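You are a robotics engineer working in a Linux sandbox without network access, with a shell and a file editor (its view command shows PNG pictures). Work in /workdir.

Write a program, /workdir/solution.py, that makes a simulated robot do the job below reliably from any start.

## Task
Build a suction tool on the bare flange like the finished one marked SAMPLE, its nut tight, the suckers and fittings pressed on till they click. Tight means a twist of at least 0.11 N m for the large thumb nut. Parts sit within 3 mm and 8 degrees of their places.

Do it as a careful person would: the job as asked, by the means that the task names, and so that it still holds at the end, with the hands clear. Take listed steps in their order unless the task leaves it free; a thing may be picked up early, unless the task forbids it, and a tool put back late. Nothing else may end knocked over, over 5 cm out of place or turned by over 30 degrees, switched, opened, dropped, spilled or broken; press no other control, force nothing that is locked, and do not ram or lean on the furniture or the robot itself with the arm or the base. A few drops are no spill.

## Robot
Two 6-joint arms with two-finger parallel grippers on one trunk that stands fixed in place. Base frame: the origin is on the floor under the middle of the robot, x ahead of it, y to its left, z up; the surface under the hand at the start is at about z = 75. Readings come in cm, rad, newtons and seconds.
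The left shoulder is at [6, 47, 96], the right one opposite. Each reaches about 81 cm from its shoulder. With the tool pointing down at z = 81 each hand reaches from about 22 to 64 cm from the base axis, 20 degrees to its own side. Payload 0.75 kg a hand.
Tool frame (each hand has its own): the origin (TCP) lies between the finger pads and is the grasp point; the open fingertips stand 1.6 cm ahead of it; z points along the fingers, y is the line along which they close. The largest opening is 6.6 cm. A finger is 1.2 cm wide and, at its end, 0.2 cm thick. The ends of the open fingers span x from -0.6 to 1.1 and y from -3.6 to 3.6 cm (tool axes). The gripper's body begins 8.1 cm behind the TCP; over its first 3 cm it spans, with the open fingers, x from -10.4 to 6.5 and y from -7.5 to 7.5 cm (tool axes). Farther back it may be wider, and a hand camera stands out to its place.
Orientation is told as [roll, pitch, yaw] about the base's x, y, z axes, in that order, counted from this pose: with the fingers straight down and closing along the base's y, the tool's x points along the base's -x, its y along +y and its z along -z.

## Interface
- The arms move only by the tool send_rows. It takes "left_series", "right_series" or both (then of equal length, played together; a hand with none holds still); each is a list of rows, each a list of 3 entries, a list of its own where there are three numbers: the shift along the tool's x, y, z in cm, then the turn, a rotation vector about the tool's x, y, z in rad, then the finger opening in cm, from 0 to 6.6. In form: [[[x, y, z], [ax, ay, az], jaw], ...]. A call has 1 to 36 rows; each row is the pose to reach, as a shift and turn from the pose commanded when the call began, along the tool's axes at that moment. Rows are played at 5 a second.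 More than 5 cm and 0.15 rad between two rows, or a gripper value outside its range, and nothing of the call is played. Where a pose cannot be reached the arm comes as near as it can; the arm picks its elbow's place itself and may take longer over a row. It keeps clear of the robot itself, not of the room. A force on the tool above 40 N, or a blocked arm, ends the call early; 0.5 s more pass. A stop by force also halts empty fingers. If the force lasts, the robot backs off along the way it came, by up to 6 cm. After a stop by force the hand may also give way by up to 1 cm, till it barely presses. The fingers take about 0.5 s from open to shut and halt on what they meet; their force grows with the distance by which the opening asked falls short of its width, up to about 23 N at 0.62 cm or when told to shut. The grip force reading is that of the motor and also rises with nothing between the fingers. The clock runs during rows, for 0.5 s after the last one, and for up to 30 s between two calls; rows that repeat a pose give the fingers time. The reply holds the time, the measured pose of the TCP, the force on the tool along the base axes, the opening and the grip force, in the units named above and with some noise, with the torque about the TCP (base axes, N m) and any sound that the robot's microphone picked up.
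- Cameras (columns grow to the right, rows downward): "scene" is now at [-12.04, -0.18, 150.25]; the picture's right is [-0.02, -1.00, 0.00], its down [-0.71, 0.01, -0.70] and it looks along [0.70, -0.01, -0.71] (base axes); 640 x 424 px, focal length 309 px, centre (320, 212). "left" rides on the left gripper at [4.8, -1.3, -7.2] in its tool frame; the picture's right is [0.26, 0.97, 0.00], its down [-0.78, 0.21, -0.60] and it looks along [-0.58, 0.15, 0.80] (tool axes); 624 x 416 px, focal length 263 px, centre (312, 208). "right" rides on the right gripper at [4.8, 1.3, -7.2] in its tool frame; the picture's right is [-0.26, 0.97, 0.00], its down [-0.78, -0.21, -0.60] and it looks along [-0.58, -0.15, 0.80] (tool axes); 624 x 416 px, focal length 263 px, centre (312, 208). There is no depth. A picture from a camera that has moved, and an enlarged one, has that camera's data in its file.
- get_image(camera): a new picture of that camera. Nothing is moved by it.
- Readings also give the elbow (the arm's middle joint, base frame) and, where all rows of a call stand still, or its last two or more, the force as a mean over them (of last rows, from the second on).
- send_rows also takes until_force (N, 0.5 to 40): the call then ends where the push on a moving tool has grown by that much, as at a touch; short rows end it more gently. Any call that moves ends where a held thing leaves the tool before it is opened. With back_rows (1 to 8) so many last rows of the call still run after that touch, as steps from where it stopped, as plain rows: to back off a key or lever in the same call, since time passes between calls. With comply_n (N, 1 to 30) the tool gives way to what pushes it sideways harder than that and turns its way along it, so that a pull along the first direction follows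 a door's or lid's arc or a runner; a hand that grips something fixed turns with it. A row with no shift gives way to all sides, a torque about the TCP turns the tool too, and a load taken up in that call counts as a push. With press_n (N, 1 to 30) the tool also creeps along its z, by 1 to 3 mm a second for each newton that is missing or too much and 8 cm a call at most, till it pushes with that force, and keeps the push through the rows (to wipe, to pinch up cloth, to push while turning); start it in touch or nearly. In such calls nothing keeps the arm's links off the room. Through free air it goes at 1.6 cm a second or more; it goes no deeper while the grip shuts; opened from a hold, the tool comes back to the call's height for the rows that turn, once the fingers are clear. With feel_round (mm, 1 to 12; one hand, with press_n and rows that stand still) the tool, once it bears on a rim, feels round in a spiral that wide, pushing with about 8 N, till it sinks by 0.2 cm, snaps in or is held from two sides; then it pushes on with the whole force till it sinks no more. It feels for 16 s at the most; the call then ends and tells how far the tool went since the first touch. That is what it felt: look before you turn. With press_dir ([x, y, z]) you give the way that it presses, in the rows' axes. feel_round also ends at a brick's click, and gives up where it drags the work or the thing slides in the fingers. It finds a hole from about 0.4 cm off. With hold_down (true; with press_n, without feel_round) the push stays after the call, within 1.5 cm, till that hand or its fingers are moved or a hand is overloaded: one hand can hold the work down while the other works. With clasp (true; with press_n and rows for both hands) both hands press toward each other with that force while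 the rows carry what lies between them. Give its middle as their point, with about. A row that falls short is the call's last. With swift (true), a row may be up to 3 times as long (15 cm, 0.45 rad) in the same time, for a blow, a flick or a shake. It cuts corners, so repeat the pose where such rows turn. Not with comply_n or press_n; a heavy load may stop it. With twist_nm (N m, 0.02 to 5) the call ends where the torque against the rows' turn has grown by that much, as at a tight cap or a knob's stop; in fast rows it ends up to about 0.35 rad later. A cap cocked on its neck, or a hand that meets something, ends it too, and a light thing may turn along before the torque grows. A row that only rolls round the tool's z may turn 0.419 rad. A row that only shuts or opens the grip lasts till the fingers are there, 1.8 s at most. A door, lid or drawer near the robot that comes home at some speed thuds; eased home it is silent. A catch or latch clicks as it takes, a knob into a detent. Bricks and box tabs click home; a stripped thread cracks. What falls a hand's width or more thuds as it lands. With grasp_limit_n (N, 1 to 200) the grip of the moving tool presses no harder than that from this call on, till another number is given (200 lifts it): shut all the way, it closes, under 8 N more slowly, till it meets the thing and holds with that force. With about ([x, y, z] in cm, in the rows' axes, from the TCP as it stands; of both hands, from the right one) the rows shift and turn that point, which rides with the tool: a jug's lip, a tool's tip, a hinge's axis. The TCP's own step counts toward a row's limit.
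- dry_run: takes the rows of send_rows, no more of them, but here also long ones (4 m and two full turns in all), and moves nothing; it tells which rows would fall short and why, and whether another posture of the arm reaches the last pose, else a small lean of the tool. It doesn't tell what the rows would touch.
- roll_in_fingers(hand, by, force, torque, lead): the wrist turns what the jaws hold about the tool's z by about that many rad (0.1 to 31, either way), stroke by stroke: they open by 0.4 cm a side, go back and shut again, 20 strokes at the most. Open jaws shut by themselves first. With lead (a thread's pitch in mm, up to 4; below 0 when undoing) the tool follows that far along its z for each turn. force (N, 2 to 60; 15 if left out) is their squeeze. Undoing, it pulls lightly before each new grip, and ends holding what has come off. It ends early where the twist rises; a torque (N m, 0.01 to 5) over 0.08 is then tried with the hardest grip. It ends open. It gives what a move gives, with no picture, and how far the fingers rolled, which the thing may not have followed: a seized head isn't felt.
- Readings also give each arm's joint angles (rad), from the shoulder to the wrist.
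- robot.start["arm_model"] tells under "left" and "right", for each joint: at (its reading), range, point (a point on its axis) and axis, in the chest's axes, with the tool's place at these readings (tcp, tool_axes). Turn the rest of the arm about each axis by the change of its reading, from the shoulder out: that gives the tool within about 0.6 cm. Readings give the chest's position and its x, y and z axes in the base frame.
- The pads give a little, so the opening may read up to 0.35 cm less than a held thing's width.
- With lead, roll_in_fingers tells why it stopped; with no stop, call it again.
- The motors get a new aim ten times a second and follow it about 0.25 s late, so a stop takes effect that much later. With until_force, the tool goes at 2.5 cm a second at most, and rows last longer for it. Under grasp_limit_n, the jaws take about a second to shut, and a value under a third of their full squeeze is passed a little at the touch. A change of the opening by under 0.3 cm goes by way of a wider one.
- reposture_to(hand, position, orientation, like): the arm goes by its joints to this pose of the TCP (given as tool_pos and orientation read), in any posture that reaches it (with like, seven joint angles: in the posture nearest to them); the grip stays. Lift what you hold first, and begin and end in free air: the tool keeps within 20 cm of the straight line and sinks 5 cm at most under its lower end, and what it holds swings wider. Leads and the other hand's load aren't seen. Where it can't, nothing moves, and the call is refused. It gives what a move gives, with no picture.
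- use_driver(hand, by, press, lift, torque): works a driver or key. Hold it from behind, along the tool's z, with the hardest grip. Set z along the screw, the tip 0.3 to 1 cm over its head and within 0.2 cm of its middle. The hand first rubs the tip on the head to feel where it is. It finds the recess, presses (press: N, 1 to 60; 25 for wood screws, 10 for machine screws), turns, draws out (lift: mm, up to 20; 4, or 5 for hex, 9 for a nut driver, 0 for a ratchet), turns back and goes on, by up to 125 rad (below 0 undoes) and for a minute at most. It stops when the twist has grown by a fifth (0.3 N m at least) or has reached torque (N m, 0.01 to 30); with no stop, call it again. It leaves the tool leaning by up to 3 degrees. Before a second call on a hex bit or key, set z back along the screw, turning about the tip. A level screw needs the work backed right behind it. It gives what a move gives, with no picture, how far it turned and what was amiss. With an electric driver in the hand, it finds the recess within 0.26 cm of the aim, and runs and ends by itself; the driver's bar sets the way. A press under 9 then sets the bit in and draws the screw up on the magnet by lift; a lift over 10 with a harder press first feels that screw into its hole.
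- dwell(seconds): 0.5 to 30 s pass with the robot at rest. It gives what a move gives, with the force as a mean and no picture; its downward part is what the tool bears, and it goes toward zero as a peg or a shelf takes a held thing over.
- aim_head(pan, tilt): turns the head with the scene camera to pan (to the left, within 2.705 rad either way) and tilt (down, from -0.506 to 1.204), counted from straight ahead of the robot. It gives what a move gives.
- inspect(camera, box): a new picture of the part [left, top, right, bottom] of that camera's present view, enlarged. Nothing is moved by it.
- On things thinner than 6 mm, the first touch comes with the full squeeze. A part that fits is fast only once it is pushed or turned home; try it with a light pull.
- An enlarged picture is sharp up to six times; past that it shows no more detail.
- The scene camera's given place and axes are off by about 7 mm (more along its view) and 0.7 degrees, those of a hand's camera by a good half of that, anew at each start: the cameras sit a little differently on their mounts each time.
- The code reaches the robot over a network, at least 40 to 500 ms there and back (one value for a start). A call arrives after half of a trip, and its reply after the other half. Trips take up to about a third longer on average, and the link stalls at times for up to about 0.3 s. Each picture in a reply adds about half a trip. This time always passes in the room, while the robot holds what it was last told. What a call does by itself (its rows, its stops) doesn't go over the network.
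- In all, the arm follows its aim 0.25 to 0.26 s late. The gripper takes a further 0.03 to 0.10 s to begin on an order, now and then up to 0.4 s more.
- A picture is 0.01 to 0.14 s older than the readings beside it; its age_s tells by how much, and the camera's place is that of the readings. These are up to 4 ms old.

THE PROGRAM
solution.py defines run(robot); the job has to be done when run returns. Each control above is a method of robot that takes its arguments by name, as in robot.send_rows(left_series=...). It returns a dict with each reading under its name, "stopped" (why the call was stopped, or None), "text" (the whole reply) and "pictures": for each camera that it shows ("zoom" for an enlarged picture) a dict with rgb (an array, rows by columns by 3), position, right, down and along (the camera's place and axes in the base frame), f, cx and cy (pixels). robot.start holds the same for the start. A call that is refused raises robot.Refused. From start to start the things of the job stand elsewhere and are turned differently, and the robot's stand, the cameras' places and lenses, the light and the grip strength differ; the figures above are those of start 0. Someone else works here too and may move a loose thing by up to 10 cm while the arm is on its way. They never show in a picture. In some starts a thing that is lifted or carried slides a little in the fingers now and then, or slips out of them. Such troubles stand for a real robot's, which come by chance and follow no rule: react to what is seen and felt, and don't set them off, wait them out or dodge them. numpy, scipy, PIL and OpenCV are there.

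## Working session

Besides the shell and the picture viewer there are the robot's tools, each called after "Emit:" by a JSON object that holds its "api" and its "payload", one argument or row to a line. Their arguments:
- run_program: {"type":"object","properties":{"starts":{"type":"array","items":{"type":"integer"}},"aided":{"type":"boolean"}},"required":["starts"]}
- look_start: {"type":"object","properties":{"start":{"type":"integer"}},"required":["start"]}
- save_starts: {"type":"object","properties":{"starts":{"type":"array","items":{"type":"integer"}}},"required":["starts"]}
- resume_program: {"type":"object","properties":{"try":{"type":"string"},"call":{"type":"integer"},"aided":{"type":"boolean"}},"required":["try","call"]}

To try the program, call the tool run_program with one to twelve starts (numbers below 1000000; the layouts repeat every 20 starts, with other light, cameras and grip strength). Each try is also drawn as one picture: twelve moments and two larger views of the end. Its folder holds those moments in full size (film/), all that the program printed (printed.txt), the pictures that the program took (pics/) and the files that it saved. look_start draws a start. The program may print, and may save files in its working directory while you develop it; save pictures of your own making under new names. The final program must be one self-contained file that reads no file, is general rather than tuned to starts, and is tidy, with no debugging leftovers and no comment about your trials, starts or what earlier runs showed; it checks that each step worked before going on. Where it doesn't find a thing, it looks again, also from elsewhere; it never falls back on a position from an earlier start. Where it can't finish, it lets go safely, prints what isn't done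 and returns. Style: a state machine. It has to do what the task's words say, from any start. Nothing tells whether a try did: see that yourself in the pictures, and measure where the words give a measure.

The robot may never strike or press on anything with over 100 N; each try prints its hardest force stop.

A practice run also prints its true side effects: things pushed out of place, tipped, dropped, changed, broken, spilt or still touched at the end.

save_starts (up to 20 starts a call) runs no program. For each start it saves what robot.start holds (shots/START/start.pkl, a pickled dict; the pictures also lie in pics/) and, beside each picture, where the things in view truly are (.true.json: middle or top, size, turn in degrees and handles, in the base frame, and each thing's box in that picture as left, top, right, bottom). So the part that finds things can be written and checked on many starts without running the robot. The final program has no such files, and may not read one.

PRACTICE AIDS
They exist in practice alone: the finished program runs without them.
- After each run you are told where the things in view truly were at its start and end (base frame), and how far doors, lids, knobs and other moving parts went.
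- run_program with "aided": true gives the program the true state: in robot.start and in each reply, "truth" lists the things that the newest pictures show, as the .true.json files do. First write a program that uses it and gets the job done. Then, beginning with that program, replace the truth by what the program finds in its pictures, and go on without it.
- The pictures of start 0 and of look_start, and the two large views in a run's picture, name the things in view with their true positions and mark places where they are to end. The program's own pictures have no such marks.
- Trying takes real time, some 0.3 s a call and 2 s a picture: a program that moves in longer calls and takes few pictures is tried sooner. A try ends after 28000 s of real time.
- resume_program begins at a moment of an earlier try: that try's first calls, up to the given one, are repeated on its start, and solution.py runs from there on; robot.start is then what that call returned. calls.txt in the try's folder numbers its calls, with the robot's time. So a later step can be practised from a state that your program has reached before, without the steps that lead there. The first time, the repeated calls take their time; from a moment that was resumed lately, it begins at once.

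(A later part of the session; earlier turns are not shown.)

```bash
cd /workdir && cat src/e_hand.py; cat dev.py resume.py ed.py build.sh solution.py
```

```text
# ---------------------------------------------------------------- the arms

OPEN = 6.6
PICK_SPARE, RELEASE_SPARE = 1.8, 1.1  # how much wider than a part the fingers open


class Setback(Exception):
    """Something did not go as planned."""


def zoom_box(whole, points, margin):
    """The part of a camera's whole view, in its proportions, that holds these points."""
    pixels = whole.project(points)
    scale = whole.focal / norm(points - whole.eye).mean()
    low, high = (pixels.min(0) - margin * scale).clip(0, whole.size), (pixels.max(0) + margin * scale).clip(0, whole.size)
    half = whole.size / 2 * np.clip(((high - low) / whole.size).max(), max(1 / 6, scale / 45), 0.98)
    middle = np.clip((low + high) / 2, half, whole.size - half)
    return np.rint(np.r_[middle - half, middle + half]).astype(int).tolist()


class Hand:
    """One arm: its true pose from the readings, and moves that allow for its soft joints."""

    FRICTION = np.array([3.7, 13, 0, 7.5, 0.8, 1.6, 4.9]) / 1000         # how far a moving joint trails
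    GIVE = 1 / np.array([43, 200, np.inf, 227, 35, 37, 10]) / 100        # rad per N cm
    WRIST = 20.0                                                         # from the wrist's centre to the TCP
    ROLL = 2.8                                                           # how far the tool rolls either way
    LENGTH, REACH = 60.6, 59.2                                           # shoulder to wrist: straight, and as used

    def __init__(self, robot, side):
        start = robot.start
        self.robot, self.side = robot, side
        self.model = start["arm_model"][side]
        self.tool = pose(self.model["tcp"], Rotation.from_matrix(np.array(self.model["tool_axes"]).T).as_matrix())
        self.chest = pose(start["chest position"], np.array(start["chest axes"]).T)
        self.calibrated = False
        self.zero = np.zeros(7)    # what the joints' readings lack
        self.origin = np.zeros(3)  # the shift from the arm's own frame to that of the head camera
        self.sense = np.zeros(7)   # the way that each joint moved last
        self.bias = np.zeros(7)    # how far each joint trails beyond what is known
        self.load = 0.0
        self.jaw = OPEN
        self.heard = ""
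        self.read(start)
        self.given_mount = inv(self.reading) @ Picture.given_frame(start["pictures"][side])
        self.mount = self.given_mount
        self.restart_command()

    # kinematics

    def forward(self, joints):
        """The tool pose and the Jacobian at these joint angles."""
        frame, axes, points = self.chest, [], []
        for axis, point, turn in zip(unit(np.array(self.model["axis"])), self.model["point"],
                                     joints - self.model["at"]):
            axes.append(frame[:3, :3] @ axis)
            points.append(apply(frame, point))
            turned = rot(axis * turn)
            frame = frame @ pose(point - turned @ point, turned)
        frame = frame @ self.tool
        return frame, np.hstack([np.cross(axes, frame[:3, 3] - points), axes]).T

    def solve(self, goal, near=None):
        """The joint angles for a tool pose, near the given or the present ones."""
        joints = np.array(self.joints if near is None else near)
        joints[6] += spin(inv(self.forward(joints)[0]) @ goal)
        weights = np.array([1, 1, 1, 20, 20, 20])
        for _ in range(40):
            frame, jacobian = self.forward(joints)
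            miss = weights * np.r_[goal[:3, 3] - frame[:3, 3], rotvec(goal[:3, :3] @ frame[:3, :3].T)]
            if norm(miss) < 1e-3:
                break
            jacobian = weights[:, None] * jacobian
            change = np.linalg.solve(jacobian.T @ jacobian + 0.3 * np.eye(7), jacobian.T @ miss)
            joints += change * min(1, 0.4 / abs(change).max())
            joints[3] = max(joints[3], 0.25)
        return np.r_[joints[:6], wrap(joints[6])]

    def correction(self, joints, zero):
        """Takes a pose as it is read to the true one, given the joints' zero errors."""
        return self.forward(joints + zero)[0] @ inv(self.forward(joints)[0])

    def shift_origin(self, by):
        self.origin = self.origin + by
        self.chest, self.reading, self.command = (shifted(f, by) for f in (self.chest, self.reading, self.command))

    @property
    def frame(self):
        return self.correction(self.joints, self.zero) @ self.reading

    @property
    def shoulder(self):
        return apply(self.chest, self.model["point"][1])

    @property
    def rolled(self):
        return self.joints[6] * np.sign(self.tool[:3, 2] @ self.model["axis"][6])

    def toward(self, point):
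        return bearing(point - self.shoulder)

    def strain(self, tools):
        """How awkward these tool poses are for the arm; infinite where it cannot take them."""
        fingers, closing = tools[..., :3, 2], tools[..., :3, 1]
        out = tools[..., :3, 3] - self.WRIST * fingers - self.shoulder
        stretch, out = norm(out), unit(out)
        bend = np.arccos(np.clip(stretch / self.LENGTH, 0, 1))
        forearm = out * np.cos(bend)[..., None] - unit(UP - out * out[..., 2:]) * np.sin(bend)[..., None]
        flex, roll, lean = (np.arccos((one * other).sum(-1).clip(-1, 1)) for one, other in
                            ((forearm, fingers), (unit(np.cross(forearm, fingers)), closing), (-UP, fingers)))
        possible = ((stretch < self.REACH - 0.4) & (np.arcsin(out[..., 2]) + bend > 0.22)
                    & (flex > 0.35) & (flex < 2.05) & (roll < self.ROLL) & (lean < 0.9))
        return np.where(possible, 1.5 * ramp(stretch, 55, 59) ** 2 + (lean / 0.45) ** 2 + (roll / 4) ** 2, np.inf)

    def within_reach(self, goal):
        """The goal, leaning about the fingertips as far as the arm's length asks."""
        tip = apply(goal, FINGERTIP)
        for lean in np.arange(0, 0.9, 0.01):
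            leaning = tool_at(tip, rot(-lean * level(self.toward(tip) + np.pi / 2)) @ goal[:3, :3])
            if norm(apply(leaning, -self.WRIST * UP) - self.shoulder) < self.REACH:
                return leaning
        raise Setback("a pose lies out of reach")

    # readings and pictures

    def read(self, reply):
        turn = Rotation.from_euler("xyz", reply[f"{self.side}_orientation"]).as_matrix()
        self.reading = pose(reply[f"{self.side}_tool_pos"] + self.origin, turn @ tool_axes(0))
        self.joints = np.array(reply[f"{self.side}_joint angles"], float)
        self.opening = reply[f"{self.side}_gripper_width"]
        self.push = reply[f"{self.side}_force"][2]
        self.twist = reply[f"{self.side}_wrist_torque"][2]
        self.heard += str(reply.get("heard") or "")

    def look(self, points=None, margin=0.5):
        """A picture from the hand's camera, enlarged about the given points."""
        if points is None:
            reply = self.robot.get_image(camera=self.side)
        else:
            whole = Picture(self.robot.start["pictures"][self.side], self.frame @ self.mount)
            reply = self.robot.inspect(camera=self.side, box=zoom_box(whole, points, margin))
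        shot = reply["pictures"][self.side if points is None else "zoom"]
        self.heard += str(reply.get("heard") or "")
        self.reading = shifted(Picture.given_frame(shot), self.origin) @ inv(self.given_mount)
        frame = self.frame
        return Picture(shot, frame @ self.mount, [(finger_shape(round(self.opening, 2)), frame)])

    # moves

    def lead(self, joints, push=0.0):
        """How far the command has to lie ahead of these joints to bear the arm's weight and to push down."""
        lever = -self.forward(joints)[1][2]
        upper, fore = lever[1] - lever[3], lever[3] - lever[5]
        sag = np.r_[0, 0.71 * upper + 0.17 * fore, 0, 0.32 * fore, 0.37 * lever[4:]] / 1000
        return self.bias - sag + self.FRICTION * self.sense + self.GIVE * lever * (push - self.load)

    def restart_command(self):
        """Takes the commanded pose from the readings, after the robot has changed it by itself."""
        joints = self.solve(self.reading)
        self.sense, self.bias = np.zeros(7), np.zeros(7)
        self.command = self.forward(joints + self.lead(joints, self.push + self.load))[0]

    def play(self, commands, jaws=None, **options):
        """Sends commanded poses as rows. True if they were all played in full."""
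        jaws = [self.jaw] * len(commands) if jaws is None else jaws
        for first in range(0, len(commands), 36):
            rows = []
            for command, jaw in zip(commands[first:first + 36], jaws[first:]):
                change = inv(self.command) @ command
                rows.append([change[:3, 3].tolist(), rotvec(change[:3, :3]).tolist(), float(np.clip(jaw, 0, OPEN))])
            reply = self.robot.send_rows(**{f"{self.side}_series": rows}, **options)
            self.command, self.jaw = command, jaw
            self.read(reply)
            if reply["stopped"] or "out of reach" in reply["text"]:
                self.restart_command()
                if reply["stopped"] and "twist_nm" not in options:
                    raise Setback(reply["stopped"])
                return False
        return True

    def follow(self, goals, push=None, rest=1):
        """Leads the tool through true poses: in free air, or in touch and bearing down with this push."""
        joints, commands = self.solve(self.reading), [self.command]
        for goal in goals:
            before, joints = joints, self.solve(goal, joints) - self.zero
            self.sense = np.clip(self.sense + (joints - before) / 0.004, -1, 1)
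            commands += between(commands[-1], self.forward(joints + self.lead(joints, push or 0))[0], 4.9, 0.148)
        if self.play(commands[1:] + commands[-1:] * rest) and push is None:
            self.note_bias()

    def note_bias(self):
        joints = self.solve(self.reading)
        self.bias = self.bias + 0.3 * wrap(self.solve(self.command) - joints - self.lead(joints))

    def path(self, start, goal, stride):
        """Poses on the straight way to the goal, with the wrist turning the way that it can."""
        first, last = self.solve(start), self.solve(goal)
        turns = [self.forward(first + share * (last - first))[0][:3, :3] for share in np.linspace(0, 1, 7)]
        turn = 6 * max(norm(rotvec(one.T @ other)) for one, other in zip(turns, turns[1:]))
        here, there = apply(start, FINGERTIP), apply(goal, FINGERTIP)
        count = int(max(norm(there - here) / stride, turn / 0.135)) + 1
        return [self.within_reach(tool_at(here + share * (there - here),
                                          self.forward(first + share * (last - first))[0][:3, :3]))
                for share in np.arange(1, count + 1) / count]

    def move(self, *corners, stride=3.0, push=None, rest=1):
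        goals = [self.frame]
        for corner in corners:
            goals += goals[-1:] + self.path(goals[-1], self.within_reach(corner), stride)
        self.follow(goals[2:], push, rest)

    def rise(self, by, stride=1.0, push=None):
        self.move(shifted(self.frame, by * UP), stride=stride, push=push)

    def relax(self, push=0.0):
        """Takes the strain out of the arm where it stands, but for this push."""
        joints = self.solve(self.reading)
        self.sense = np.zeros(7)
        self.play(between(self.command, self.forward(joints + self.lead(joints, push))[0], 0.8, 0.1))

    def swung(self, point, by, turn=0.0):
        """The command that shifts a point riding with the tool sideways by the wrist, which has little friction."""
        joints = self.solve(self.command)
        frame, jacobian = self.forward(self.joints + self.zero)
        sweep = jacobian[:3, 4:] + np.cross(jacobian[3:, 4:].T, point - frame[:3, 3]).T
        change = np.linalg.solve(np.vstack([sweep[:2], jacobian[5, 4:]]), [by[0], by[1], turn])
        joints[4:] += change / max(1, abs(change).max() / 0.07)
        return self.forward(joints)[0]

    def line_up(self, point, goal, tolerance):
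        """Nudges the tool till, seen from above, it stands to this point as it would at the goal."""
        for _ in range(3):
            off = self.frame @ inv(goal)
            here, turn = apply(off, point), -spin(off)
            if norm((point - here)[:2]) < tolerance and abs(turn) < 0.02:
                return
            if self.play([self.swung(here, 0.75 * (point - here), turn)] * 2):
                self.note_bias()

    def wiggle(self, point, target, radius, turn):
        """Leads a point round a small circle twice while drawing it toward the target, and rocks the tool by turn."""
        pull = (2.5 * (target - point)).clip(-0.4, 0.4)
        self.play([self.swung(point, pull + radius * level(angle), turn * np.sin(1.5 * angle))
                   for angle in np.arange(16) * np.pi / 4] + [self.command])

    def roll_to(self, angle, stride=0.41, **options):
        """Rolls the tool about its z to this angle from the middle of the wrist's range."""
        by = angle - self.rolled
        turns = np.linspace(0, by, int(abs(by) / stride) + 2)[1:]
        return self.play([self.command @ pose(axes=rot(turn * UP)) for turn in turns], **options)

    def set_jaw(self, *openings):
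        self.play([self.command] * len(openings), openings)

    def holds(self, kind):
        return max(kind.width - 0.9, 0.3) < self.opening < kind.width + 0.4

    def grip(self, kind):
        self.set_jaw(*(kind.width + np.array([0.8, 0.4, 0.0, -0.4])), 0, 0)
        if not self.holds(kind):
            raise Setback(f"the fingers have missed the {kind.name}")
        self.load, self.heard = kind.weight, ""

    def let_go(self, opening):
        self.load = 0.0
        self.relax()
        self.set_jaw(*np.linspace(self.opening, opening, 3), opening)


def calibrate_camera(hand):
    """Finds where the camera sits on the hand, from the fingers in its picture."""
    picture, fingers, edges = hand.look(), finger_shape(hand.opening), Shape()
    picture.blockers, edges.points, edges.tangents = [], fingers.points, fingers.tangents
    found = fit([picture], edges, hand.frame, [0.4] * 3 + [0.003] * 3, hand.frame)
    return found.share, inv(found.frame) @ picture.frame


def calibrate_joints(hand, sightings, flange):
    """The joints' zero errors, the camera's remaining offset and the flange's pose that explain the sightings."""
    def unpack(values):
        return np.insert(values[:6], 2, 0), motion(values[6:12]), on_bench(values[12:14], values[14])

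    def misses(values):
        zero, offset, frame = unpack(values)
        out = [values[:12] / ([0.017, 0.012, 0.012, 0.04, 0.04, 0.05] + [0.04] * 3 + [0.003] * 3)]
        for joints, reading, seen in sightings:
            miss = inv(frame) @ hand.correction(joints, zero) @ reading @ offset @ hand.mount @ seen
            out += [miss[:3, 3] / 0.05, rotvec(miss[:3, :3]) / 0.003]
        return np.concatenate(out)

    best = least_squares(misses, np.r_[np.zeros(12), flange[:2, 3], bearing(flange[:3, 0])])
    if abs(best.fun).max() > 6:
        raise Setback("the views of the flange disagree")
    return unpack(best.x)


"""dev harness: logging, checkpoints and resume around core.py"""
import sys,os,time,pickle,traceback,io,json,builtins,shutil
import numpy as np,cv2
cv2.setNumThreads(1)
import core
from core import *
from rec import Rec
import rec
np.set_printoptions(precision=2,suppress=True,linewidth=200)
LOG=open('dev.txt','w'); N=[0]; LAST={}; TRUTH=[]; T0=time.time(); PICS=[0]
def log(*a): print(*[round(float(x),2) if isinstance(x,(float,np.floating)) else x for x in a],file=LOG,flush=True)
NAMES={'flange':'flange','hose fitting':'hose','silencer':'silencer','red collar':'collar','black cross arm':'black cross','white cross arm':'white cross','thumb nut':'nut','sucker':'sucker'}
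def tr(name,near=None):
    ts=[t for t in TRUTH if NAMES[name] in t['name']]
    if not ts: return ''
    t=min(ts,key=lambda t:0 if near is None else norm(np.array(t['centre'])-near))
    return 'TRUE %s %s z%.1f tilt%s yaw%s'%(name[:3],t['centre'][:2],t['foot_top_z'][0],t['tilt'],t['yaw'])
class R(Rec):
    def __getattr__(s,name):
        g=Rec.__getattr__(s,name)
        def f(**kw):
            N[0]+=1
            if time.time()-T0>1700: raise RuntimeError('dev time limit')
            r=g(**kw)
            if 'clock' in r: LAST.update(r)
            if r.get('truth'): TRUTH[:]=r['truth']
            if r.get('pictures'): PICS[0]+=1
            x={k:v for k,v in r.items() if not k.startswith(('left_','right_','chest','head','text','truth','pictures','clock','taken','stops so','stopped in')) and 'allow a turn' not in k and v}
            if x and name=='send_rows': log('      !!',N[0],str(x)[:300])
            return r
        return f
SHARED={f'{n}':v for n,v in vars(core).items() if isinstance(v,Kind)}
SHARED.update({f'step{i}':s for i,s in enumerate(STEPS)}); SHARED.update({n+'shape':v.shape for n,v in list(SHARED.items()) if isinstance(v,Kind)})
class P(pickle.Pickler):
    def persistent_id(s,o):
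        if isinstance(o,Rec): return 'robot'
        if isinstance(o,Relief): return ('relief',cv2.imencode('.png',np.uint8(o.layers[...,0].clip(0)*5))[1].tobytes())
        if isinstance(o,(Kind,Step,Shape)): return next((n for n,v in SHARED.items() if v is o),None)
def load_job(path,robot=None):
    class U(pickle.Unpickler):
        def persistent_load(s,i):
            if i=='robot': return robot
            if i[0]=='relief': return Relief(heights=np.float32(cv2.imdecode(np.frombuffer(i[1],np.uint8),0))/5)
            return SHARED[i]
    return U(open(path,'rb')).load()
def hook(cls,name,before=None,after=None):
    if not hasattr(cls,name): return
    f=getattr(cls,name)
    def g(*a,**k):
        if before: before(*a,**k)
        r=f(*a,**k)
        if after: after(r,*a,**k)
        return r
    setattr(cls,name,g)
SH=[]
def shares():
    s=' '.join('%.2f/%d'%x for x in SH[-4:]); SH.clear(); return s
hook(core,'fit',after=lambda r,*a,**k:SH.append((r.share,r.seen)))
def enter_state(name):
    def f(j):
        os.makedirs('ck',exist_ok=True); P(open(f'ck/{N[0]}_{name}.pkl','wb')).dump(j)
        t=j.transfer; x=''
        if name in('pick','seat','put_down'):
            tool=(t.start if name=='pick' else t.end)@t.grasp
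            x='%s %s cost %.1f lean %.0f head %.0f %s -> %s %s'%(t.hand.side,t.thing.kind.name,t.cost,np.degrees(np.arccos(-tool[2,2].clip(-1,1))),np.degrees(wrap(bearing(-tool[:3,0])-t.hand.toward(tool[:3,3]))),t.start[:3,3],t.end[:3,3],t.step.name if t.step else '')
        if name!='plan': log('==',name.upper(),'call',N[0],'t',LAST.get('clock'),'real',int(time.time()-T0),x)
    return f
for s in State:
    if s is not State.END: hook(Job,s.name.lower(),before=enter_state(s.name.lower()))
def deg(f): return np.degrees(np.r_[f[:2,2],bearing(f[:3,0])])
hook(Bench,'take_stock',after=lambda r,b,s:(SH.clear(),log('  stock',b.sample is not None,[(t.kind.name[:5],t.position[:2].round(1).tolist())+((int(np.degrees(tilt(t.frame))),) if tilt(t.frame)>.1 else ()) for t in [b.flange]+b.loose if t])))
hook(core,'calibrate_joints',after=lambda r,*a:log('  cal',shares(),np.degrees(r[0]),r[2][:2,3]))
hook(Hand,'shift_origin',before=lambda h,by:log('  origin',by,tr('flange')))
for cls in (Job,getattr(core,'Worker',None)):
  if cls is None or (cls is Job and hasattr(core,'Worker')): continue
  hook(cls,'sight',after=lambda r,j,t,s,*a,**k:log('  sight',N[0],t.kind.name[:6],shares(),t.position,deg(t.frame),tr(t.kind.name,t.position)) if not j.holding else None)
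  def held(r,j):
    g=inv(j.transfer.grasp); k=j.transfer.thing.kind
    j._h='held %s %s %s w%.2f'%(shares(),apply(g,k.grip*UP),np.degrees(g[:2,2]).round(1),j.hand.opening)
  hook(cls,'sight_held',after=held)
  def err(j):
    d=inv(j.transfer.end)@j.held_frame
    return d[:3,3],deg(d).round(1)
  hook(cls,'sight_seat',after=lambda r,j,s:log('  seat',N[0],j._h,'| fl',shares(),'err',*err(j),'Fz',j.hand.push,tr(j.transfer.thing.kind.name,j.held_frame[:3,3]),tr('flange')))
  hook(cls,'release',before=lambda j:log('  release',N[0],*err(j),'Fz',j.hand.push))
  hook(cls,'nut_height',after=lambda r,j,*a:log('  nut',N[0],shares(),r,tr('thumb nut'),tr('flange')))
  hook(cls,'find_on_flange',after=lambda r,j,s,*a:log('  onflange',s.kind.name,shares(),None if r is None else (inv(j.bench.flange.frame@s.seat)@r)[:3,3],None if r is None else deg(inv(j.bench.flange.frame@s.seat)@r)))
hook(Job,'pick',after=lambda r,j:log('  ',j._h,'Fz',j.hand.push))
hook(Hand,'wiggle',before=lambda h,p,g,r,t:log('    wiggle',N[0],r,p-g,'Fz',h.push))
hook(Hand,'line_up',after=lambda r,h,p,g,t:log('    lined',N[0],apply(h.frame@inv(g),p)-p))
hook(Hand,'roll_to',after=lambda r,h,by,*a,**k:log('    roll',N[0],by,r,'J7',h.rolled,'tq',h.twist,'Fz',h.push,'w',h.opening,'tip',apply(h.frame,FINGERTIP*[0,0,1])) if h.jaw==0 else None)
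def pr(*a): log('PRINT',N[0],*a,shares())
core.MOST_SETBACKS=6
core.print=pr
def run(robot):
    shutil.copy('/workdir/core.py','core_used.txt')
    now=robot.start; robot=R(robot)
    try:
        if now.get('clock',1)>0:
            import resume
            return resume.go(robot,now)
        core.run(robot)
    except Exception:
        log(traceback.format_exc()); print('CRASH',traceback.format_exc()[-300:])
    log('END call',N[0],'t',LAST.get('clock'),'real',int(time.time()-T0),'pics',PICS[0],'cpu',int(time.process_time()))
def resumed(robot,now,folder,ck):
    robot.start=rec.load('/workdir/runs/'+folder)[0][2]; N[0]=int(ck.split('_')[0])
    return load_job(f'/workdir/runs/{folder}/ck/{ck}.pkl',robot)
from dev import *
import dev
def go(robot,now):
    j=resumed(robot,now,'012_start0','348_tighten')
    for h in j.hands:
        h.load=0.; h.read(now) if 'left_tool_pos' in now else None; h.restart_command()
    class Done(Exception): pass
    def turn_nut(self,gap):
        h=self.hand; h.relax(push=4)
        if gap>.2: h.roll_to(h.ROLL,twist_nm=.1); return False
        if h.roll_to(h.ROLL,.05,twist_nm=.05): return False
        log(LAST['stopped'])
        def show():
            tq=np.mean([robot.dwell(seconds=.5)[h.side+'_wrist_torque'][2] for _ in range(2)]); h.look(); h.set_jaw(0)
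            log('   tq',tq,'lag',(h.solve(h.command)-h.solve(h.reading))[6]*10,tr('thumb nut'),tr('flange'))
        show()
        for push in(4,10,18,26):
            h.relax(push=push); log('push',push)
            for k in range(7):
                h.play([h.command@pose(axes=rot(.02*UP))]); log(' J7',h.rolled,'Fz',h.push,h.opening,h.twist); show()
        raise Done
    Job.turn_nut=turn_nut
    try: j.run(State.TIGHTEN)
    except Done: pass
def sub(name,*pairs):
    import glob
    p=glob.glob(f'/workdir/src/{name}_*.py')[0]; s=open(p).read()
    for a,b in zip(pairs[::2],pairs[1::2]):
        if isinstance(a,tuple):
            i=s.index(a[0]); j=s.index(a[1],i+len(a[0])); s=s[:i]+b+s[j:]
        else:
            assert a in s,a; s=s.replace(a,b)
    open(p,'w').write(s)
#!/bin/bash
cd /workdir; cat src/*.py > core.py
import sys,os; os.environ['OMP_NUM_THREADS']='1'; os.environ['OPENBLAS_NUM_THREADS']='1'; sys.path.insert(0,'/workdir')
from dev import run
```

```bash
cd /workdir && cat src/f_planning.py src/d_survey.py
```

```text
# ---------------------------------------------------------------- planning

class Relief:
    """How high things stand over each cell of the bench, grown sideways by several margins."""

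    MARGINS = (0.0, 0.2, 0.4, 0.8, 1.6)

    def __init__(self, bodies=(), heights=None):
        if heights is None:
            heights = np.zeros((round((FAR - NEAR) / CELL), round(2 * SIDE / CELL)), np.float32)
        solids = [apply(frame, corners) for shape, frame in bodies for corners in shape.solids]
        for corners in sorted(solids, key=lambda corners: corners[:, 2].max()):
            cv2.fillConvexPoly(heights, cv2.convexHull(self.cells(corners)), corners[:, 2].max() - BENCH)
        self.layers = np.dstack([cv2.dilate(heights, disc(margin / CELL)) for margin in self.MARGINS])
        self.layers[self.layers == 0] = -np.inf

    @staticmethod
    def cells(points):
        return np.int32(([SIDE, FAR] - points[..., 1::-1]) / CELL)

    def overlap(self, points):
        """For each set of points and each margin, how far the points would have to rise to be clear."""
        cells = self.cells(points).clip(0, np.array(self.layers.shape[1::-1]) - 1)
        return (self.layers[cells[..., 1], cells[..., 0]] - np.float32(points[..., 2:] - BENCH)).max(-2)

    def crowding(self, points, costs):
        """For each set of points, the cost of the narrowest margin that it breaks."""
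        return np.where(self.overlap(points) > -0.5 * np.array(self.MARGINS), costs, 0).max(-1)


class Bench:
    """What is known about the things on the bench, and how far the tool is built."""

    SEARCH_ORDER = (BLACK_ARM, WHITE_ARM, COLLAR, SUCKER, HOSE_FITTING, SILENCER, NUT)
    ROBOT = (ROBOT_DECK, pose([0.8, 0, 0.8]))  # with the distance that the arms keep from it

    def __init__(self):
        self.flange, self.sample, self.loose = None, None, []
        self.done, self.tight = [], False
        self.clutter = Relief()

    @property
    def next_steps(self):
        left = [step for step in STEPS if step not in self.done]
        return [step for step in left if step.kind is left[0].kind]

    @property
    def missing(self):
        """The kind of thing that is needed next but hasn't been found."""
        if self.flange is None:
            return FLANGE
        return next((step.kind for step in self.next_steps if not self.parts(step.kind)), None)

    def parts(self, kind):
        return [thing for thing in self.loose if thing.kind is kind]

    def bodies(self, without=None):
        things = [thing for thing in (self.flange, *self.loose) if thing not in (None, without)]
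        return [(thing.shape, thing.frame) for thing in things] + [(SAMPLE, self.sample)] * (self.sample is not None)

    def relief(self, without=None):
        return Relief(self.bodies(without) + [self.ROBOT])

    def take_stock(self, survey):
        """Looks in the survey for whatever isn't known yet."""
        for body in self.bodies():
            survey.note(*body)
        if self.sample is None:
            self.sample = survey.find_sample()
        if self.flange is None:
            self.flange = survey.find_flange(assembly(self.done, self.tight))
        for kind in self.SEARCH_ORDER:
            missing = sum(step.kind is kind and step not in self.done for step in STEPS) - len(self.parts(kind))
            if missing > 0:
                self.loose += survey.find_parts(kind, missing)

    def rebuild(self):
        self.flange.shape = assembly(self.done, self.tight)

    def free_spots(self, thing, work_place):
        """Places with room for the thing that both arms can reach, far apart and the best first."""
        radius = norm(thing.shape.corners[:, :2]).max() + 2.0
        room = lifted(np.vstack([polygon(ring, 4 * round(ring) + 1) for ring in np.arange(radius, 0, -1.5)]), 0)
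        spots = lifted(np.mgrid[27:54:1.0, -24:25:1.0].reshape(2, -1).T, BENCH)
        relief = Relief(self.bodies(thing) + [(assembly(STEPS), work_place)])
        costs = (relief.crowding(spots[:, None] + room, (np.inf, 4, 3, 2, 1))
                 + self.clutter.crowding(spots[:, None] + room, (30, 4, 3, 2, 1))
                 + 0.4 * norm(spots[:, :2] - [33, 0]))
        while np.isfinite(costs.min()):
            spot = spots[costs.argmin()]
            costs[norm(spots - spot) < 5] = np.inf
            yield spot

    def work_place(self, hands):
        """Where to build: the nut needs a hand straight above it, and both arms bring parts.

        Gives the flange's pose there (None to leave it where it is) and the parts that are in the way.
        """
        here = levelled(self.flange.frame)
        frames = np.array([here] + [on_bench(spot, bearing(here[:3, 0]) + turn) for turn in (0, 0.4, -0.4)
                                    for spot in np.mgrid[28:49:1.0, -14:15:1.0].reshape(2, -1).T])
        moving = np.arange(len(frames)) > 0
        near, far = np.sort([norm(frames[:, :2, 3] - hand.shoulder[:2]) for hand in hands], 0)
        plate = apply_each(frames, lifted(np.mgrid[-1:1:7j, -1:1:7j].reshape(2, -1).T * PLATE[0], 0))
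        costs = (100 * (near > np.where(moving, 56.0, 57.3)) + 9 * ramp(far, 52, 70) ** 2
                 + 7 * ramp(frames[:, 0, 3], 35, 25) ** 2
                 + moving * (2.5 + 0.03 * norm(frames[:, :3, 3] - here[:3, 3]) + norm(frames[:, :3, 0] - here[:3, 0])
                             + self.clutter.crowding(plate, (30, 9, 6, 3, 1))))
        pins = np.array([step.seat[:2, 3] for step in STEPS if step.carrier])
        blocking = []
        for thing in self.loose:
            points = apply_each(np.linalg.inv(frames), apply(thing.frame, np.vstack(thing.shape.points)[::7]))[..., :2]
            gap = norm((abs(points) - PLATE[0]).clip(min=0)).min(1)
            blocks = moving & (gap < 1.3)
            if thing.kind in (NUT, SUCKER, WHITE_ARM):
                blocks |= norm(points[:, :, None] - pins).min((1, 2)) < np.where(moving, 3.2, 2.3)
            blocking.append(blocks)
            costs += np.where(blocks, 4, 0.4 * moving * ramp(gap, 2.5, 1.3))
        best = costs.argmin()
        return frames[best] if best else None, [thing for thing, blocks in zip(self.loose, blocking) if blocks[best]]


@dataclass
class Transfer:
    """How a thing gets from one pose to another."""

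    cost: float
    thing: Thing
    hand: Hand
    grasp: np.ndarray   # the tool in the thing's frame
    start: np.ndarray
    end: np.ndarray
    step: Step = None   # the step that it does, unless it only puts the thing down


class Planner:
    """Chooses the hand and the grasp for one thing. A thing that is held keeps those of its transfer."""

    DETOUR = 6.0  # the cost of putting the thing down and picking it up again

    def __init__(self, bench, hands, thing, holding=None):
        self.bench, self.thing, self.kind = bench, thing, thing.kind
        self.hands = [holding.hand] if holding else hands
        self.grasps = holding.grasp[None] if holding else self.kind.grasps
        self.relief = bench.relief(thing)
        self.at_start = np.zeros((1, 1, 1)) if holding else self.costs(thing.frame, PICK_SPARE)

    def costs(self, frame, spare, facing=None):
        """What it costs to hold the thing at this frame, by hand, symmetry and grasp."""
        tools = frame @ self.kind.symmetries[:, None] @ self.grasps
        costs = np.array([hand.strain(tools) for hand in self.hands]) + (tools[..., 2, 1] / 0.15) ** 2
        costs[:, abs(tools[..., 2, 1]) > 0.4] = np.inf
        usable = np.isfinite(costs).any(0)
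        points = apply_each(tools[usable], gripper_points(self.kind.width + spare))
        lowest = points[..., 2].min(1, initial=np.inf) - apply(frame, self.thing.shape.corners)[:, 2].min()
        costs[:, usable] += (self.relief.crowding(points, (np.inf, 8, 4, 1.5, 0.4)) + 20 * ramp(lowest, 0.15, -0.3)
                             + self.bench.clutter.crowding(points, (5, 3, 2, 1, 0.3)))
        if facing is not None:
            off_middle = norm(apply_each(self.grasps, FINGERTIP[None])[:, 0, :2])
            costs += 0.1 * tools[..., :2, 0] @ (facing - frame[:3, 3])[:2] + 20 * ramp(off_middle, 0.7, 4)
        return costs

    def link(self, at_start, start, at_end, end, step=None):
        total = at_start.min(1) + at_end.min(1)
        hand, grasp = np.unravel_index(total.argmin(), total.shape)
        first, last = (self.kind.symmetries[costs[hand, :, grasp].argmin()] for costs in (at_start, at_end))
        return Transfer(total.min(), self.thing, self.hands[hand], self.grasps[grasp], start @ first, end @ last, step)

    def to_frame(self, frame):
        return self.link(self.at_start, self.thing.frame, self.costs(frame, RELEASE_SPARE), frame)

    def to_seat(self, step, flange, start=None):
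        seat = flange @ step.seat
        origin = (self.at_start, self.thing.frame) if start is None else (self.costs(start, PICK_SPARE), start)
        return self.link(*origin, self.costs(seat, RELEASE_SPARE, flange[:3, 3]), seat, step)

    def to_free_spot(self, hands, flange):
        """Puts the thing where it is out of the way and easy to take to its seat, standing if that can be."""
        step = next(step for step in STEPS if step.kind is self.kind and step not in self.bench.done)
        onward, options = Planner(self.bench, hands, self.thing), []
        for spot, _ in zip(self.bench.free_spots(self.thing, flange), range(6)):
            frames = [on_bench(spot, yaw) for yaw in np.arange(1 if self.kind.round else 6) * np.pi / 6]
            if tilt(self.thing.frame) > 2 or len(self.grasps) == 1:
                frames += [self.kind.resting(spot, yaw, rest) for yaw in np.arange(4) * np.pi / 2 + np.pi / 4
                           for rest in self.kind.rests if rest is not ON_HEAD]
            for frame in frames:
                options.append(self.to_frame(frame))
                options[-1].cost += self.DETOUR + min(onward.to_seat(step, flange, frame).cost, 30 + 10 * tilt(frame))
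        if not options:
            raise Setback(f"there is no room for the {self.kind.name}")
        return min(options, key=lambda transfer: transfer.cost)


# ---------------------------------------------------------------- finding things on the bench

NEAR, FAR, SIDE = 12.0, 76.0, 52.0  # the part of the bench that is searched and mapped
CELL = 0.2


def disc(radius):
    return cv2.getStructuringElement(cv2.MORPH_ELLIPSE, (2 * round(radius) + 1,) * 2)


def top_view(pictures, cell):
    """Pictures taken from one place, joined as if the camera looked straight down at the bench."""
    eye, size = pictures[0].eye, (round(2 * SIDE / cell), round((FAR - NEAR) / cell))
    total = np.zeros((size[1], size[0], 4), np.float32)
    view = Picture({"rgb": total[..., :3], "f": (eye[2] - BENCH) / cell, "cx": (SIDE - eye[1]) / cell,
                    "cy": (FAR - eye[0]) / cell}, pose(eye, [[0, -1, 0], [-1, 0, 0], [0, 0, -1]]),
                   pictures[0].blockers + [(ROBOT_DECK, pose())])
    for picture in pictures:
        weight = np.outer(np.hanning(picture.size[1]), np.hanning(picture.size[0]))[..., None]
        back = picture.lens @ picture.frame[:3, :3].T @ view.frame[:3, :3] @ np.linalg.inv(view.lens)
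        total += cv2.warpPerspective(np.float32(np.dstack([picture.rgb * weight, weight])), back, size,
                                     flags=cv2.INTER_LINEAR | cv2.WARP_INVERSE_MAP)
    view.rgb = np.uint8(total[..., :3] / np.maximum(total[..., 3:], 1e-9) + 0.4)
    return view


class Survey:
    """One look over the bench. Colours suggest where a thing may be, its edges decide."""

    def __init__(self, pictures):
        self.view, self.map = top_view(pictures, 0.08), top_view(pictures, CELL)
        self.known = cv2.dilate(np.uint8(self.map.rgb.max(2) == 0), disc(2))
        for shape, frame in self.view.blockers:
            self.known |= self.silhouette(shape, frame, 0.3)
        small = cv2.resize(self.view.rgb, tuple(self.map.size), interpolation=cv2.INTER_AREA)
        tones = cv2.transform(np.log(cv2.GaussianBlur(np.float32(small), (0, 0), 0.5) + 6),
                              np.float32([[1 / 3, 1 / 3, 1 / 3], [1, -1, 0], [0, 1, -1]]))
        wood = np.median(tones[tones[..., 0] > np.percentile(tones[..., 0], 98) - 0.5], 0)
        for _ in range(2):
            like = np.float32((abs(tones - wood) < [0.7, 0.07, 0.1]).all(2))[..., None]
            near = cv2.blur(cv2.blur(np.dstack([(tones - wood) * like, like]), (41, 41)), (41, 41))
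            wood = wood + near[..., :3] / (near[..., 3:] + 0.02)
        light, red, yellow = np.moveaxis(tones - wood, 2, 0)
        warm = red + yellow
        self.wooden = ((warm > -0.12) | (small[..., 0] > 250)) & (warm < 0.7) & (light > -1.6)
        self.bare, self.dim = self.wooden & (warm < 0.22) & (light > -1.1), light < -0.3
        self.colours = {
            "blue": ramp(warm, -0.5, -0.9),
            "red": ramp(red, 0.4, 0.8) * ramp(yellow, 0.5, 0.3),
            "orange": ramp(red, 0.28, 0.4) * ramp(yellow, 0.1, 0.25) * ramp(red, 1.2, 1.0),
            "brass": ramp(yellow, 0.2, 0.42) * ramp(red, 0.45, 0.35),
            "yellow": ramp(yellow, 0.55, 0.8),
            "grey": ramp(warm, -0.07, -0.16) * ramp(warm, -0.7, -0.5) * ramp(light, -1.5, -1.1),
            "black": ramp(light, -0.9, -1.4),
        }

    def silhouette(self, shape, frame, margin=0.0):
        mask = np.zeros_like(self.known)
        for corners in shape.solids:
            pixels = np.rint(self.map.project(apply(frame, corners)).clip(-9999, 9999))
            cv2.fillConvexPoly(mask, cv2.convexHull(np.int32(pixels)), 1)
        return cv2.dilate(mask, disc(margin / CELL))

    def note(self, shape, frame):
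        """Takes a known thing out of the further search."""
        self.known |= self.silhouette(shape, frame, 0.4)
        self.view.blockers.append((shape, frame))

    def patches(self, colour, face, count, least):
        """The places and yaws where a face of this colour and size stands out from its surroundings."""
        shade = self.colours[colour] * (1 - self.known)
        reach = int((np.hypot(*face[:2]) + 1.5) / CELL)
        x, y = np.mgrid[reach:-reach - 1:-1, reach:-reach - 1:-1] * CELL
        yaws = [0.0] if face[0] == face[1] else np.arange(24) * np.pi / 24
        scores = []
        for yaw in yaws:
            out = np.maximum(abs(x * np.cos(yaw) + y * np.sin(yaw)) - face[0],
                             abs(y * np.cos(yaw) - x * np.sin(yaw)) - face[1])
            inside, ring = out < 0.01, (out > 0.5) & (out < 1.2)
            apart = ramp(cv2.filter2D(np.float32(self.bare), -1, np.float32(ring / ring.sum())), 0.15, 0.7)
            scores.append(apart * cv2.filter2D(shade, -1, np.float32(inside / inside.sum() - ring / ring.sum())))
        best = np.max(scores, 0)
        for _ in range(count):
            _, score, _, pixel = cv2.minMaxLoc(best)
            if score < least:
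                return
            yield self.map.at_height(pixel, BENCH + face[2]), yaws[np.argmax([s[pixel[::-1]] for s in scores])]
            cv2.circle(best, pixel, int(1.6 * face[0] / CELL), 0, -1)

    def match(self, shape, frames, shift, turn):
        spread = [shift, shift, 0.02, 0.002, 0.002, turn]
        return max((fit([self.view], shape, frame, spread, starts=2) for frame in frames), key=lambda f: f.share)

    def find_sample(self):
        for label, yaw in self.patches("yellow", (5.5, 1.2, SAMPLE_LABEL[2]), 2, 0.25):
            frame = on_bench(label, yaw - np.pi) @ pose(SAMPLE_LABEL * [-1, -1, 0])
            found = self.match(SAMPLE, [frame], 0.6, 0.08)
            if found.share > 0.3 and found.matched > 150:
                self.note(SAMPLE, found.frame)
                return found.frame
        return None

    def find_flange(self, shape):
        """The flange, which with the parts on it has this shape."""
        for place, yaw in self.patches(FLANGE.colour, FLANGE.face, 4, 0.2):
            found = self.match(shape, [on_bench(place, yaw + quarter * np.pi / 2) for quarter in range(4)], 0.7, 0.1)
            found = self.match(shape, [found.frame, found.frame @ pose(axes=rot(np.pi * UP))], 0.1, 0.02)
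            if found.share > 0.4:
                self.note(shape, found.frame)
                return Thing(FLANGE, shape, found.frame)
        return None

    def find_parts(self, kind, wanted):
        """Up to so many loose parts of a kind, standing or lying."""
        finds = []
        for place, yaw in self.patches(kind.colour, kind.face, wanted + 3, 0.2):
            options = []
            for rest in ((0, 0, 0), *kind.rests):
                lying = abs(np.sin(norm(rest))) > 0.1
                frames = [kind.resting(place, yaw + eighth * np.pi / 4, rest) for eighth in range(8 if lying else 1)]
                marks = [apply(frame, kind.face[2] * UP) for frame in frames]
                frames = [shifted(frame, self.map.at_height(self.map.project(place), mark[2]) - mark)
                          for frame, mark in zip(frames, marks)]
                found = self.match(kind.shape, frames, 0.3, 0.25 if lying else 1e-4 if kind.round else 0.06)
                options.append((self.likeness(kind, found) - 0.05 * any(rest), found.frame))
                if options[-1][0] > 0.65:
                    break
            score, frame = max(options, key=lambda option: option[0])
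            if score > 0.4 and all(norm(frame[:3, 3] - other[:3, 3]) > 1.2 for _, other in finds):
                finds.append((score, frame))
            if sum(score > 0.55 for score, _ in finds) == wanted:
                break
        things = [Thing(kind, kind.shape, frame) for _, frame in sorted(finds, key=lambda find: -find[0])[:wanted]]
        for thing in things:
            self.note(kind.shape, thing.frame)
        return things

    def likeness(self, kind, found):
        """The share of matching edges, less where the colour is missing or no bare bench lies around."""
        inside = self.silhouette(kind.shape, found.frame)
        ring = cv2.dilate(inside, disc(6)) > (cv2.dilate(inside, disc(2)) | self.known)
        if not inside.any() or not ring.any():
            return 0.0
        shade = (self.colours[kind.colour] * (1 - self.known))[inside > 0].mean()
        return found.share * ramp(self.bare[ring].mean(), 0.1, 0.35) * ramp(shade, 0.02, 0.1)

    def clutter(self):
        """How high unknown things may stand on each cell of the map; cells off the bench count as taken."""
        def filled(mask, gap):
            closed = cv2.morphologyEx(np.uint8(mask) & (1 - self.known), cv2.MORPH_CLOSE, disc(gap))
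            return cv2.morphologyEx(closed & (1 - self.known), cv2.MORPH_OPEN, disc(3))

        outlines = cv2.findContours(filled(self.bare, 0), cv2.RETR_EXTERNAL, cv2.CHAIN_APPROX_SIMPLE)[0]
        bench = cv2.fillConvexPoly(0 * self.known, cv2.convexHull(max(outlines, key=cv2.contourArea)), 1)
        sharp = cv2.resize(cv2.dilate(self.view.gradient[1], disc(1)), tuple(self.map.size)) > 0.13
        tops, sides = filled(~self.wooden, 1) & bench, filled(~self.bare | self.dim | sharp, 9) & bench
        cells = self.map.at_height(np.stack(np.meshgrid(*map(np.arange, self.map.size)), -1), BENCH)
        column, heights = sides.copy(), 1.2 * np.float32(filled(~self.bare, 3) | 1 - bench)
        for height in range(2, 14):
            pixels = np.float32(self.map.project(cells + height * UP))
            column &= cv2.remap(sides, pixels, None, cv2.INTER_NEAREST)
            heights[column & cv2.remap(tops, pixels, None, cv2.INTER_NEAREST) > 0] = height
        heights[cells[..., 0] < ROBOT_DECK.corners[:, 0].max()] = 11
        return heights
```

```bash
cd /workdir && cat src/c_vision.py; cat rec.py t9.py; ./build.sh
```

```text
# ---------------------------------------------------------------- measuring in pictures

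class Picture:
    """A picture with its camera's pose, and the (shape, pose) pairs that block its view."""

    DIRECTIONS = 8

    def __init__(self, shot, frame=None, blockers=()):
        self.rgb = np.ascontiguousarray(shot["rgb"], np.uint8)
        self.size = np.array(self.rgb.shape[1::-1])
        self.focal = shot["f"]
        self.centre = np.array([shot["cx"], shot["cy"]]) - 0.5
        self.frame = self.given_frame(shot) if frame is None else frame
        self.blockers = list(blockers)

    @staticmethod
    def given_frame(shot):
        axes = np.array([shot["right"], shot["down"], shot["along"]]).T
        return pose(shot["position"], Rotation.from_matrix(axes).as_matrix())

    @property
    def eye(self):
        return self.frame[:3, 3]

    @property
    def lens(self):
        return np.array([[self.focal, 0, self.centre[0]], [0, self.focal, self.centre[1]], [0, 0, 1]])

    def project(self, points):
        local = (np.asarray(points) - self.eye) @ self.frame[:3, :3]
        return self.centre + self.focal * local[..., :2] / np.maximum(local[..., 2:], 0.01)

    def at_height(self, pixels, z):
        """Where the rays through these pixels meet the level z."""
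        flat = (np.asarray(pixels, float) - self.centre) / self.focal
        rays = np.concatenate([flat, np.ones_like(flat[..., :1])], -1) @ self.frame[:3, :3].T
        return self.eye + rays * (z - self.eye[2]) / np.minimum(rays[..., 2:], -1e-3)

    def shows(self, pixels, border=3):
        return ((pixels > border) & (pixels < self.size - 1 - border)).all(-1)

    def blocked(self, points):
        hidden = np.zeros(len(points), bool)
        for shape, frame in self.blockers:
            back = inv(frame)
            hidden |= shape.hides(apply(back, self.eye), apply(back, points), 0.08)
        return hidden

    @cached_property
    def tones(self):
        """Brightness and two colour differences, on a scale that evens out the light."""
        root = np.sqrt(cv2.GaussianBlur(self.rgb.astype(np.float32), (0, 0), 0.9) + 8)
        return cv2.transform(root, np.float32([[0.4, 0.4, 0.4], [1, -1, 0], [0.5, 0.5, -1]]))

    @cached_property
    def gradient(self):
        """The direction and the strength of the change of colour at each pixel."""
        smooth = cv2.GaussianBlur(self.tones, (0, 0), 0.8)
        dx, dy = cv2.Sobel(smooth, -1, 1, 0) / 8, cv2.Sobel(smooth, -1, 0, 1) / 8
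        xx, xy, yy = (np.einsum("ijk,ijk->ij", one, other) for one, other in ((dx, dx), (dx, dy), (dy, dy)))
        return 0.5 * np.arctan2(2 * xy, xx - yy), np.sqrt(xx + yy)

    @cached_property
    def edge_distances(self):
        """For each direction, every pixel's distance from the nearest edge that faces that way."""
        angle, strength = self.gradient
        strength = strength * (100 / max(0.045, 2.2 * np.median(strength)))
        edges = cv2.Canny(np.int16(strength * np.cos(angle)), np.int16(strength * np.sin(angle)),
                          100, 200, L2gradient=True) > 0
        maps = np.full((self.DIRECTIONS, self.size[1] + 2, self.size[0] + 2), 999, np.float32)
        for index in range(self.DIRECTIONS):
            facing = np.cos(2 * (angle - index * np.pi / self.DIRECTIONS)) > 0.75
            maps[index, 1:-1, 1:-1] = cv2.distanceTransform(np.uint8(~(edges & facing)), cv2.DIST_L2, 3).clip(max=999)
        return maps

    def edge_distance(self, pixels, normals):
        direction = np.rint(np.arctan2(normals[..., 1], normals[..., 0]) * self.DIRECTIONS / np.pi)
        at = np.clip(np.rint(pixels) + 1, 0, self.size + 1).astype(int)
        return self.edge_distances[direction.astype(int) % self.DIRECTIONS, at[..., 1], at[..., 0]]

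    def trace(self, points, tangents):
        """The pixels of edge points and the edges' normals there."""
        pixels = self.project(points)
        along = unit(self.project(points + 0.01 * tangents) - pixels)
        return pixels, along[..., ::-1] * [1, -1]

    def visible_edges(self, shape, frame):
        """The edge points and tangents in view, in the shape's own frame."""
        eye = apply(inv(frame), self.eye)
        points, tangents = shape.edges(eye)
        placed = apply(frame, points)
        seen = self.shows(self.project(placed)) & ~shape.hides(eye, points) & ~self.blocked(placed)
        return points[seen], tangents[seen]

    def edge_offsets(self, pixels, normals, reach):
        """How far along each normal the likeliest edge lies, and how much it can be trusted."""
        offsets = np.arange(-reach - 1.5, reach + 1.6, 0.5)
        across = pixels[:, None] + offsets[:, None] * normals[:, None]
        along = (normals[:, ::-1] * [1, -1])[:, None]
        profile = sum(cv2.remap(self.tones, np.float32(across + side * along), None, cv2.INTER_LINEAR,
                                borderMode=cv2.BORDER_REPLICATE) for side in range(-2, 3)) / 5
        slope = norm(profile[:, 2:] - profile[:, :-2])
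        before, here, after, offsets = slope[:, :-2], slope[:, 1:-1], slope[:, 2:], offsets[2:-2]
        trust = np.where((here >= before) & (here > after), np.clip((here - 0.06) / 0.25, 0, 1), 0)
        best = np.arange(len(pixels)), (trust * np.exp(-(offsets / reach) ** 2 * 1.4)).argmax(1)
        fine = (before - after)[best] / (4 * (before - 2 * here + after)[best] - 1e-9)
        return offsets[best[1]] + fine.clip(-0.5, 0.5), trust[best]


@dataclass
class Fit:
    frame: np.ndarray
    matched: float  # how many of the shape's edge points lie on edges of the pictures
    seen: int       # how many are in view

    @property
    def share(self):
        return self.matched / max(self.seen, 30)


def moved(frame, pivot, six):
    return pivot @ motion(six) @ inv(pivot) @ frame


def rough_fits(picture, shape, frame, pivot, spread, count):
    """A few distinct offsets from the frame at which the shape's edges lie near the picture's."""
    points, tangents = picture.visible_edges(shape, frame)
    if len(points) < 12:
        return []
    chance = np.random.default_rng(0)
    chosen = chance.permutation(len(points))[:110]
    local = inv(pivot) @ frame
    points, tangents = apply(local, points[chosen]), tangents[chosen] @ local[:3, :3].T

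    def traced(offsets):
        turns = (pivot[:3, :3] @ Rotation.from_rotvec(offsets[:, 3:]).as_matrix()).transpose(0, 2, 1)
        return picture.trace(points @ turns + apply(pivot, offsets[:, :3])[:, None], tangents @ turns)

    pixels = traced(np.vstack([np.zeros(6), np.diag(spread) * 0.01]))[0]
    rates = (pixels[1:] - pixels[0]).reshape(6, -1) / 0.01
    metric = rates @ rates.T / len(points)
    blur = max(2.5, 0.3 * np.sqrt(np.linalg.eigvalsh(metric)[-1]))
    trials = np.vstack([np.zeros(6), chance.normal(size=(1200, 6)) * 1.2])
    while True:
        nearness = 1 / (1 + (picture.edge_distance(*traced(trials * spread)) / blur) ** 2)
        ranked = trials[np.argsort(0.003 * (trials ** 2).sum(1) - nearness.mean(1))]
        leaders = []
        while len(ranked) and len(leaders) < 10:
            leaders.append(ranked[0])
            apart = ranked - ranked[0]
            ranked = ranked[((apart @ metric) * apart).sum(1) > (1.2 * blur) ** 2]
        if blur <= 2.5:
            return [leader * spread for leader in leaders[:count]]
        scatter = np.linalg.cholesky(np.linalg.inv(metric / (0.7 * blur) ** 2 + 2 * np.eye(6)))
        parents = np.array(leaders)[(chance.random(500) ** 2 * len(leaders)).astype(int)]
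        trials = np.vstack([leaders, parents + chance.normal(size=(500, 6)) @ scatter.T])
        blur *= 0.65


def fine_fit(pictures, shape, frame, pivot, spread, six):
    """Draws the shape onto the nearest edges, starting at the offset six."""
    for index, reach in enumerate((7, 5, 4, 3, 2, 2)):
        current = moved(frame, pivot, six)
        if index % 3 == 0:
            samples = [(picture, *picture.visible_edges(shape, current)) for picture in pictures]
            samples = [sample for sample in samples if len(sample[1])]
            if not samples:
                return Fit(current, 0, 0)
        nudged = [moved(frame, pivot, six + 1e-4 * axis) for axis in np.eye(6)]
        rows = []
        for picture, points, tangents in samples:
            pixels, normals = picture.trace(apply(current, points), tangents @ current[:3, :3].T)
            rates = [((picture.project(apply(other, points)) - pixels) * normals).sum(1) / 1e-4 for other in nudged]
            rows.append(np.column_stack([*rates, *picture.edge_offsets(pixels, normals, reach)]))
        rows = np.vstack(rows)
        rates, offsets, trust = rows[:, :6], rows[:, 6], rows[:, 7]
        prior, change = 3 / np.square(spread), np.zeros(6)
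        for width in reach * np.array([0.9, 0.7, 0.55, 0.45]):
            weighted = rates.T * (trust / (1 + ((offsets - rates @ change) / width) ** 2) ** 2)
            change = np.linalg.solve(weighted @ rates + np.diag(prior), weighted @ offsets - prior * six)
        six = six + change
    current = moved(frame, pivot, six)
    near = np.concatenate([
        picture.edge_distance(*picture.trace(apply(current, points), tangents @ current[:3, :3].T)) < 2.5
        for picture, points, tangents in samples])
    matched = (near / (1 + ((offsets - rates @ change) / 1.5) ** 2)).sum()
    return Fit(current, matched - 0.3 * np.square(six / spread).sum(), len(near))


def fit(pictures, shape, frame, spread, pivot=None, starts=3):
    """Finds the shape near a frame that is known to within spread (shifts, turns) about pivot."""
    spread = np.array(spread, float)
    if pivot is None:
        pivot = pose(frame[:3, 3])
    offsets = [np.zeros(6)] + (rough_fits(pictures[0], shape, frame, pivot, spread, starts) if starts else [])
    return max((fine_fit(pictures, shape, frame, pivot, spread, six) for six in offsets), key=lambda f: f.share)


"""dev only: records every call of a try, for offline study"""
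import pickle,glob,os,time,numpy as np,cv2
class Rec:
    def __init__(s,robot):
        s._r=robot; s.start=robot.start; s.Refused=robot.Refused
        s.f=open('log.pkl','wb'); s._put('start',{},robot.start)
    def _put(s,name,kw,r):
        r=dict(r); r['pictures']={c:{k:v for k,v in p.items() if k!='rgb'} for c,p in r.get('pictures',{}).items()}
        pickle.dump((name,kw,r),s.f); s.f.flush()
    def note(s,**kw):
        pickle.dump(('note',kw,{'pictures':{}}),s.f); s.f.flush()
    def __getattr__(s,name):
        def f(**kw):
            try: r=getattr(s._r,name)(**kw)
            except s.Refused as e:
                s._put(name,kw,{'refused':str(e)}); raise
            s._put(name,kw,r); return r
        return f
class Pic(dict):
    def __missing__(s,k):
        if k=='rgb': return np.ascontiguousarray(cv2.imread(s['file'])[...,::-1])
        raise KeyError(k)
def folder(run):
    return glob.glob(f'/workdir/runs/{int(run):03d}_*')[0] if str(run).isdigit() else run
def load(run):
    d=folder(run); out=[]
    with open(d+'/log.pkl','rb') as f:
        while True:
            try: out.append(pickle.load(f))
            except EOFError: break
    files=sorted(glob.glob(d+'/pics/*.png'),key=lambda x:int(os.path.basename(x).split('_')[0]))
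    by={}
    for x in files: by.setdefault(os.path.basename(x)[:-4].split('_')[1],[]).append(x)
    for c in by:
        users=[r for n,kw,r in out if c in r['pictures']]
        fs=by[c][len(by[c])-len(users):]
        for r,x in zip(users,fs): r['pictures'][c]=Pic(r['pictures'][c],file=x)
    return out
# offline planning on the true layouts
from core import *
from lay import layout
import pickle,time,sys
np.set_printoptions(precision=1,suppress=True,linewidth=200)
K={'flange':FLANGE,'hose':HOSE_FITTING,'silencer':SILENCER,'collar':COLLAR,'black cross':BLACK_ARM,'white cross':WHITE_ARM,'nut':NUT,'sucker':SUCKER}
def job(s):
    class R: start=pickle.load(open(f'shots/{s}/start.pkl','rb'))
    j=Job(R); b=j.bench
    for h in j.hands: h.calibrated=True
    cl=[]
    for t in layout(s):
        k=next((v for n,v in K.items() if n in t['name']),None); f=on_bench(t['centre'],np.radians(t.get('yaw',0)))
        if 'holder' in t['name']: b.sample=on_bench(f[:3,3]+[14.3,36.1,0],-np.pi/2)
        if k is FLANGE: b.flange=Thing(k,k.shape,f)
        elif k: b.loose.append(Thing(k,k.shape,f))
        elif 'size' in t: cl.append((Shape().prism(rectangle(t['size'][0]/2,t['size'][1]/2),0,t['size'][2]),f))
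    b.clutter=Relief(cl); return j
def play(j,out):
    b=j.bench
    for i in range(20):
        try: st=j.plan()
        except Setback as e: out.append(str(e)); break
        if st is State.TIGHTEN: b.tight=True; b.rebuild(); continue
        if st is not State.PICK: out.append(st.name); break
        t=j.transfer; lean=np.degrees(np.arccos(-(t.end@t.grasp)[2,2].clip(-1,1)))
        out.append('%s%s%s %.0f/%.0f'%(t.hand.side[0].upper(),t.thing.kind.name[:3],'' if t.step else '->'+str(t.end[:2,3]),t.cost,lean))
        if t.step: b.loose.remove(t.thing); b.done.append(t.step); b.rebuild()
        else: t.thing.frame=t.end
if __name__=='__main__':
  for s in range(20):
    t0=time.time(); j=job(s); out=[str(j.bench.flange.position[:2])]; play(j,out)
    print(s,'%.0fs'%(time.time()-t0),*out)
```

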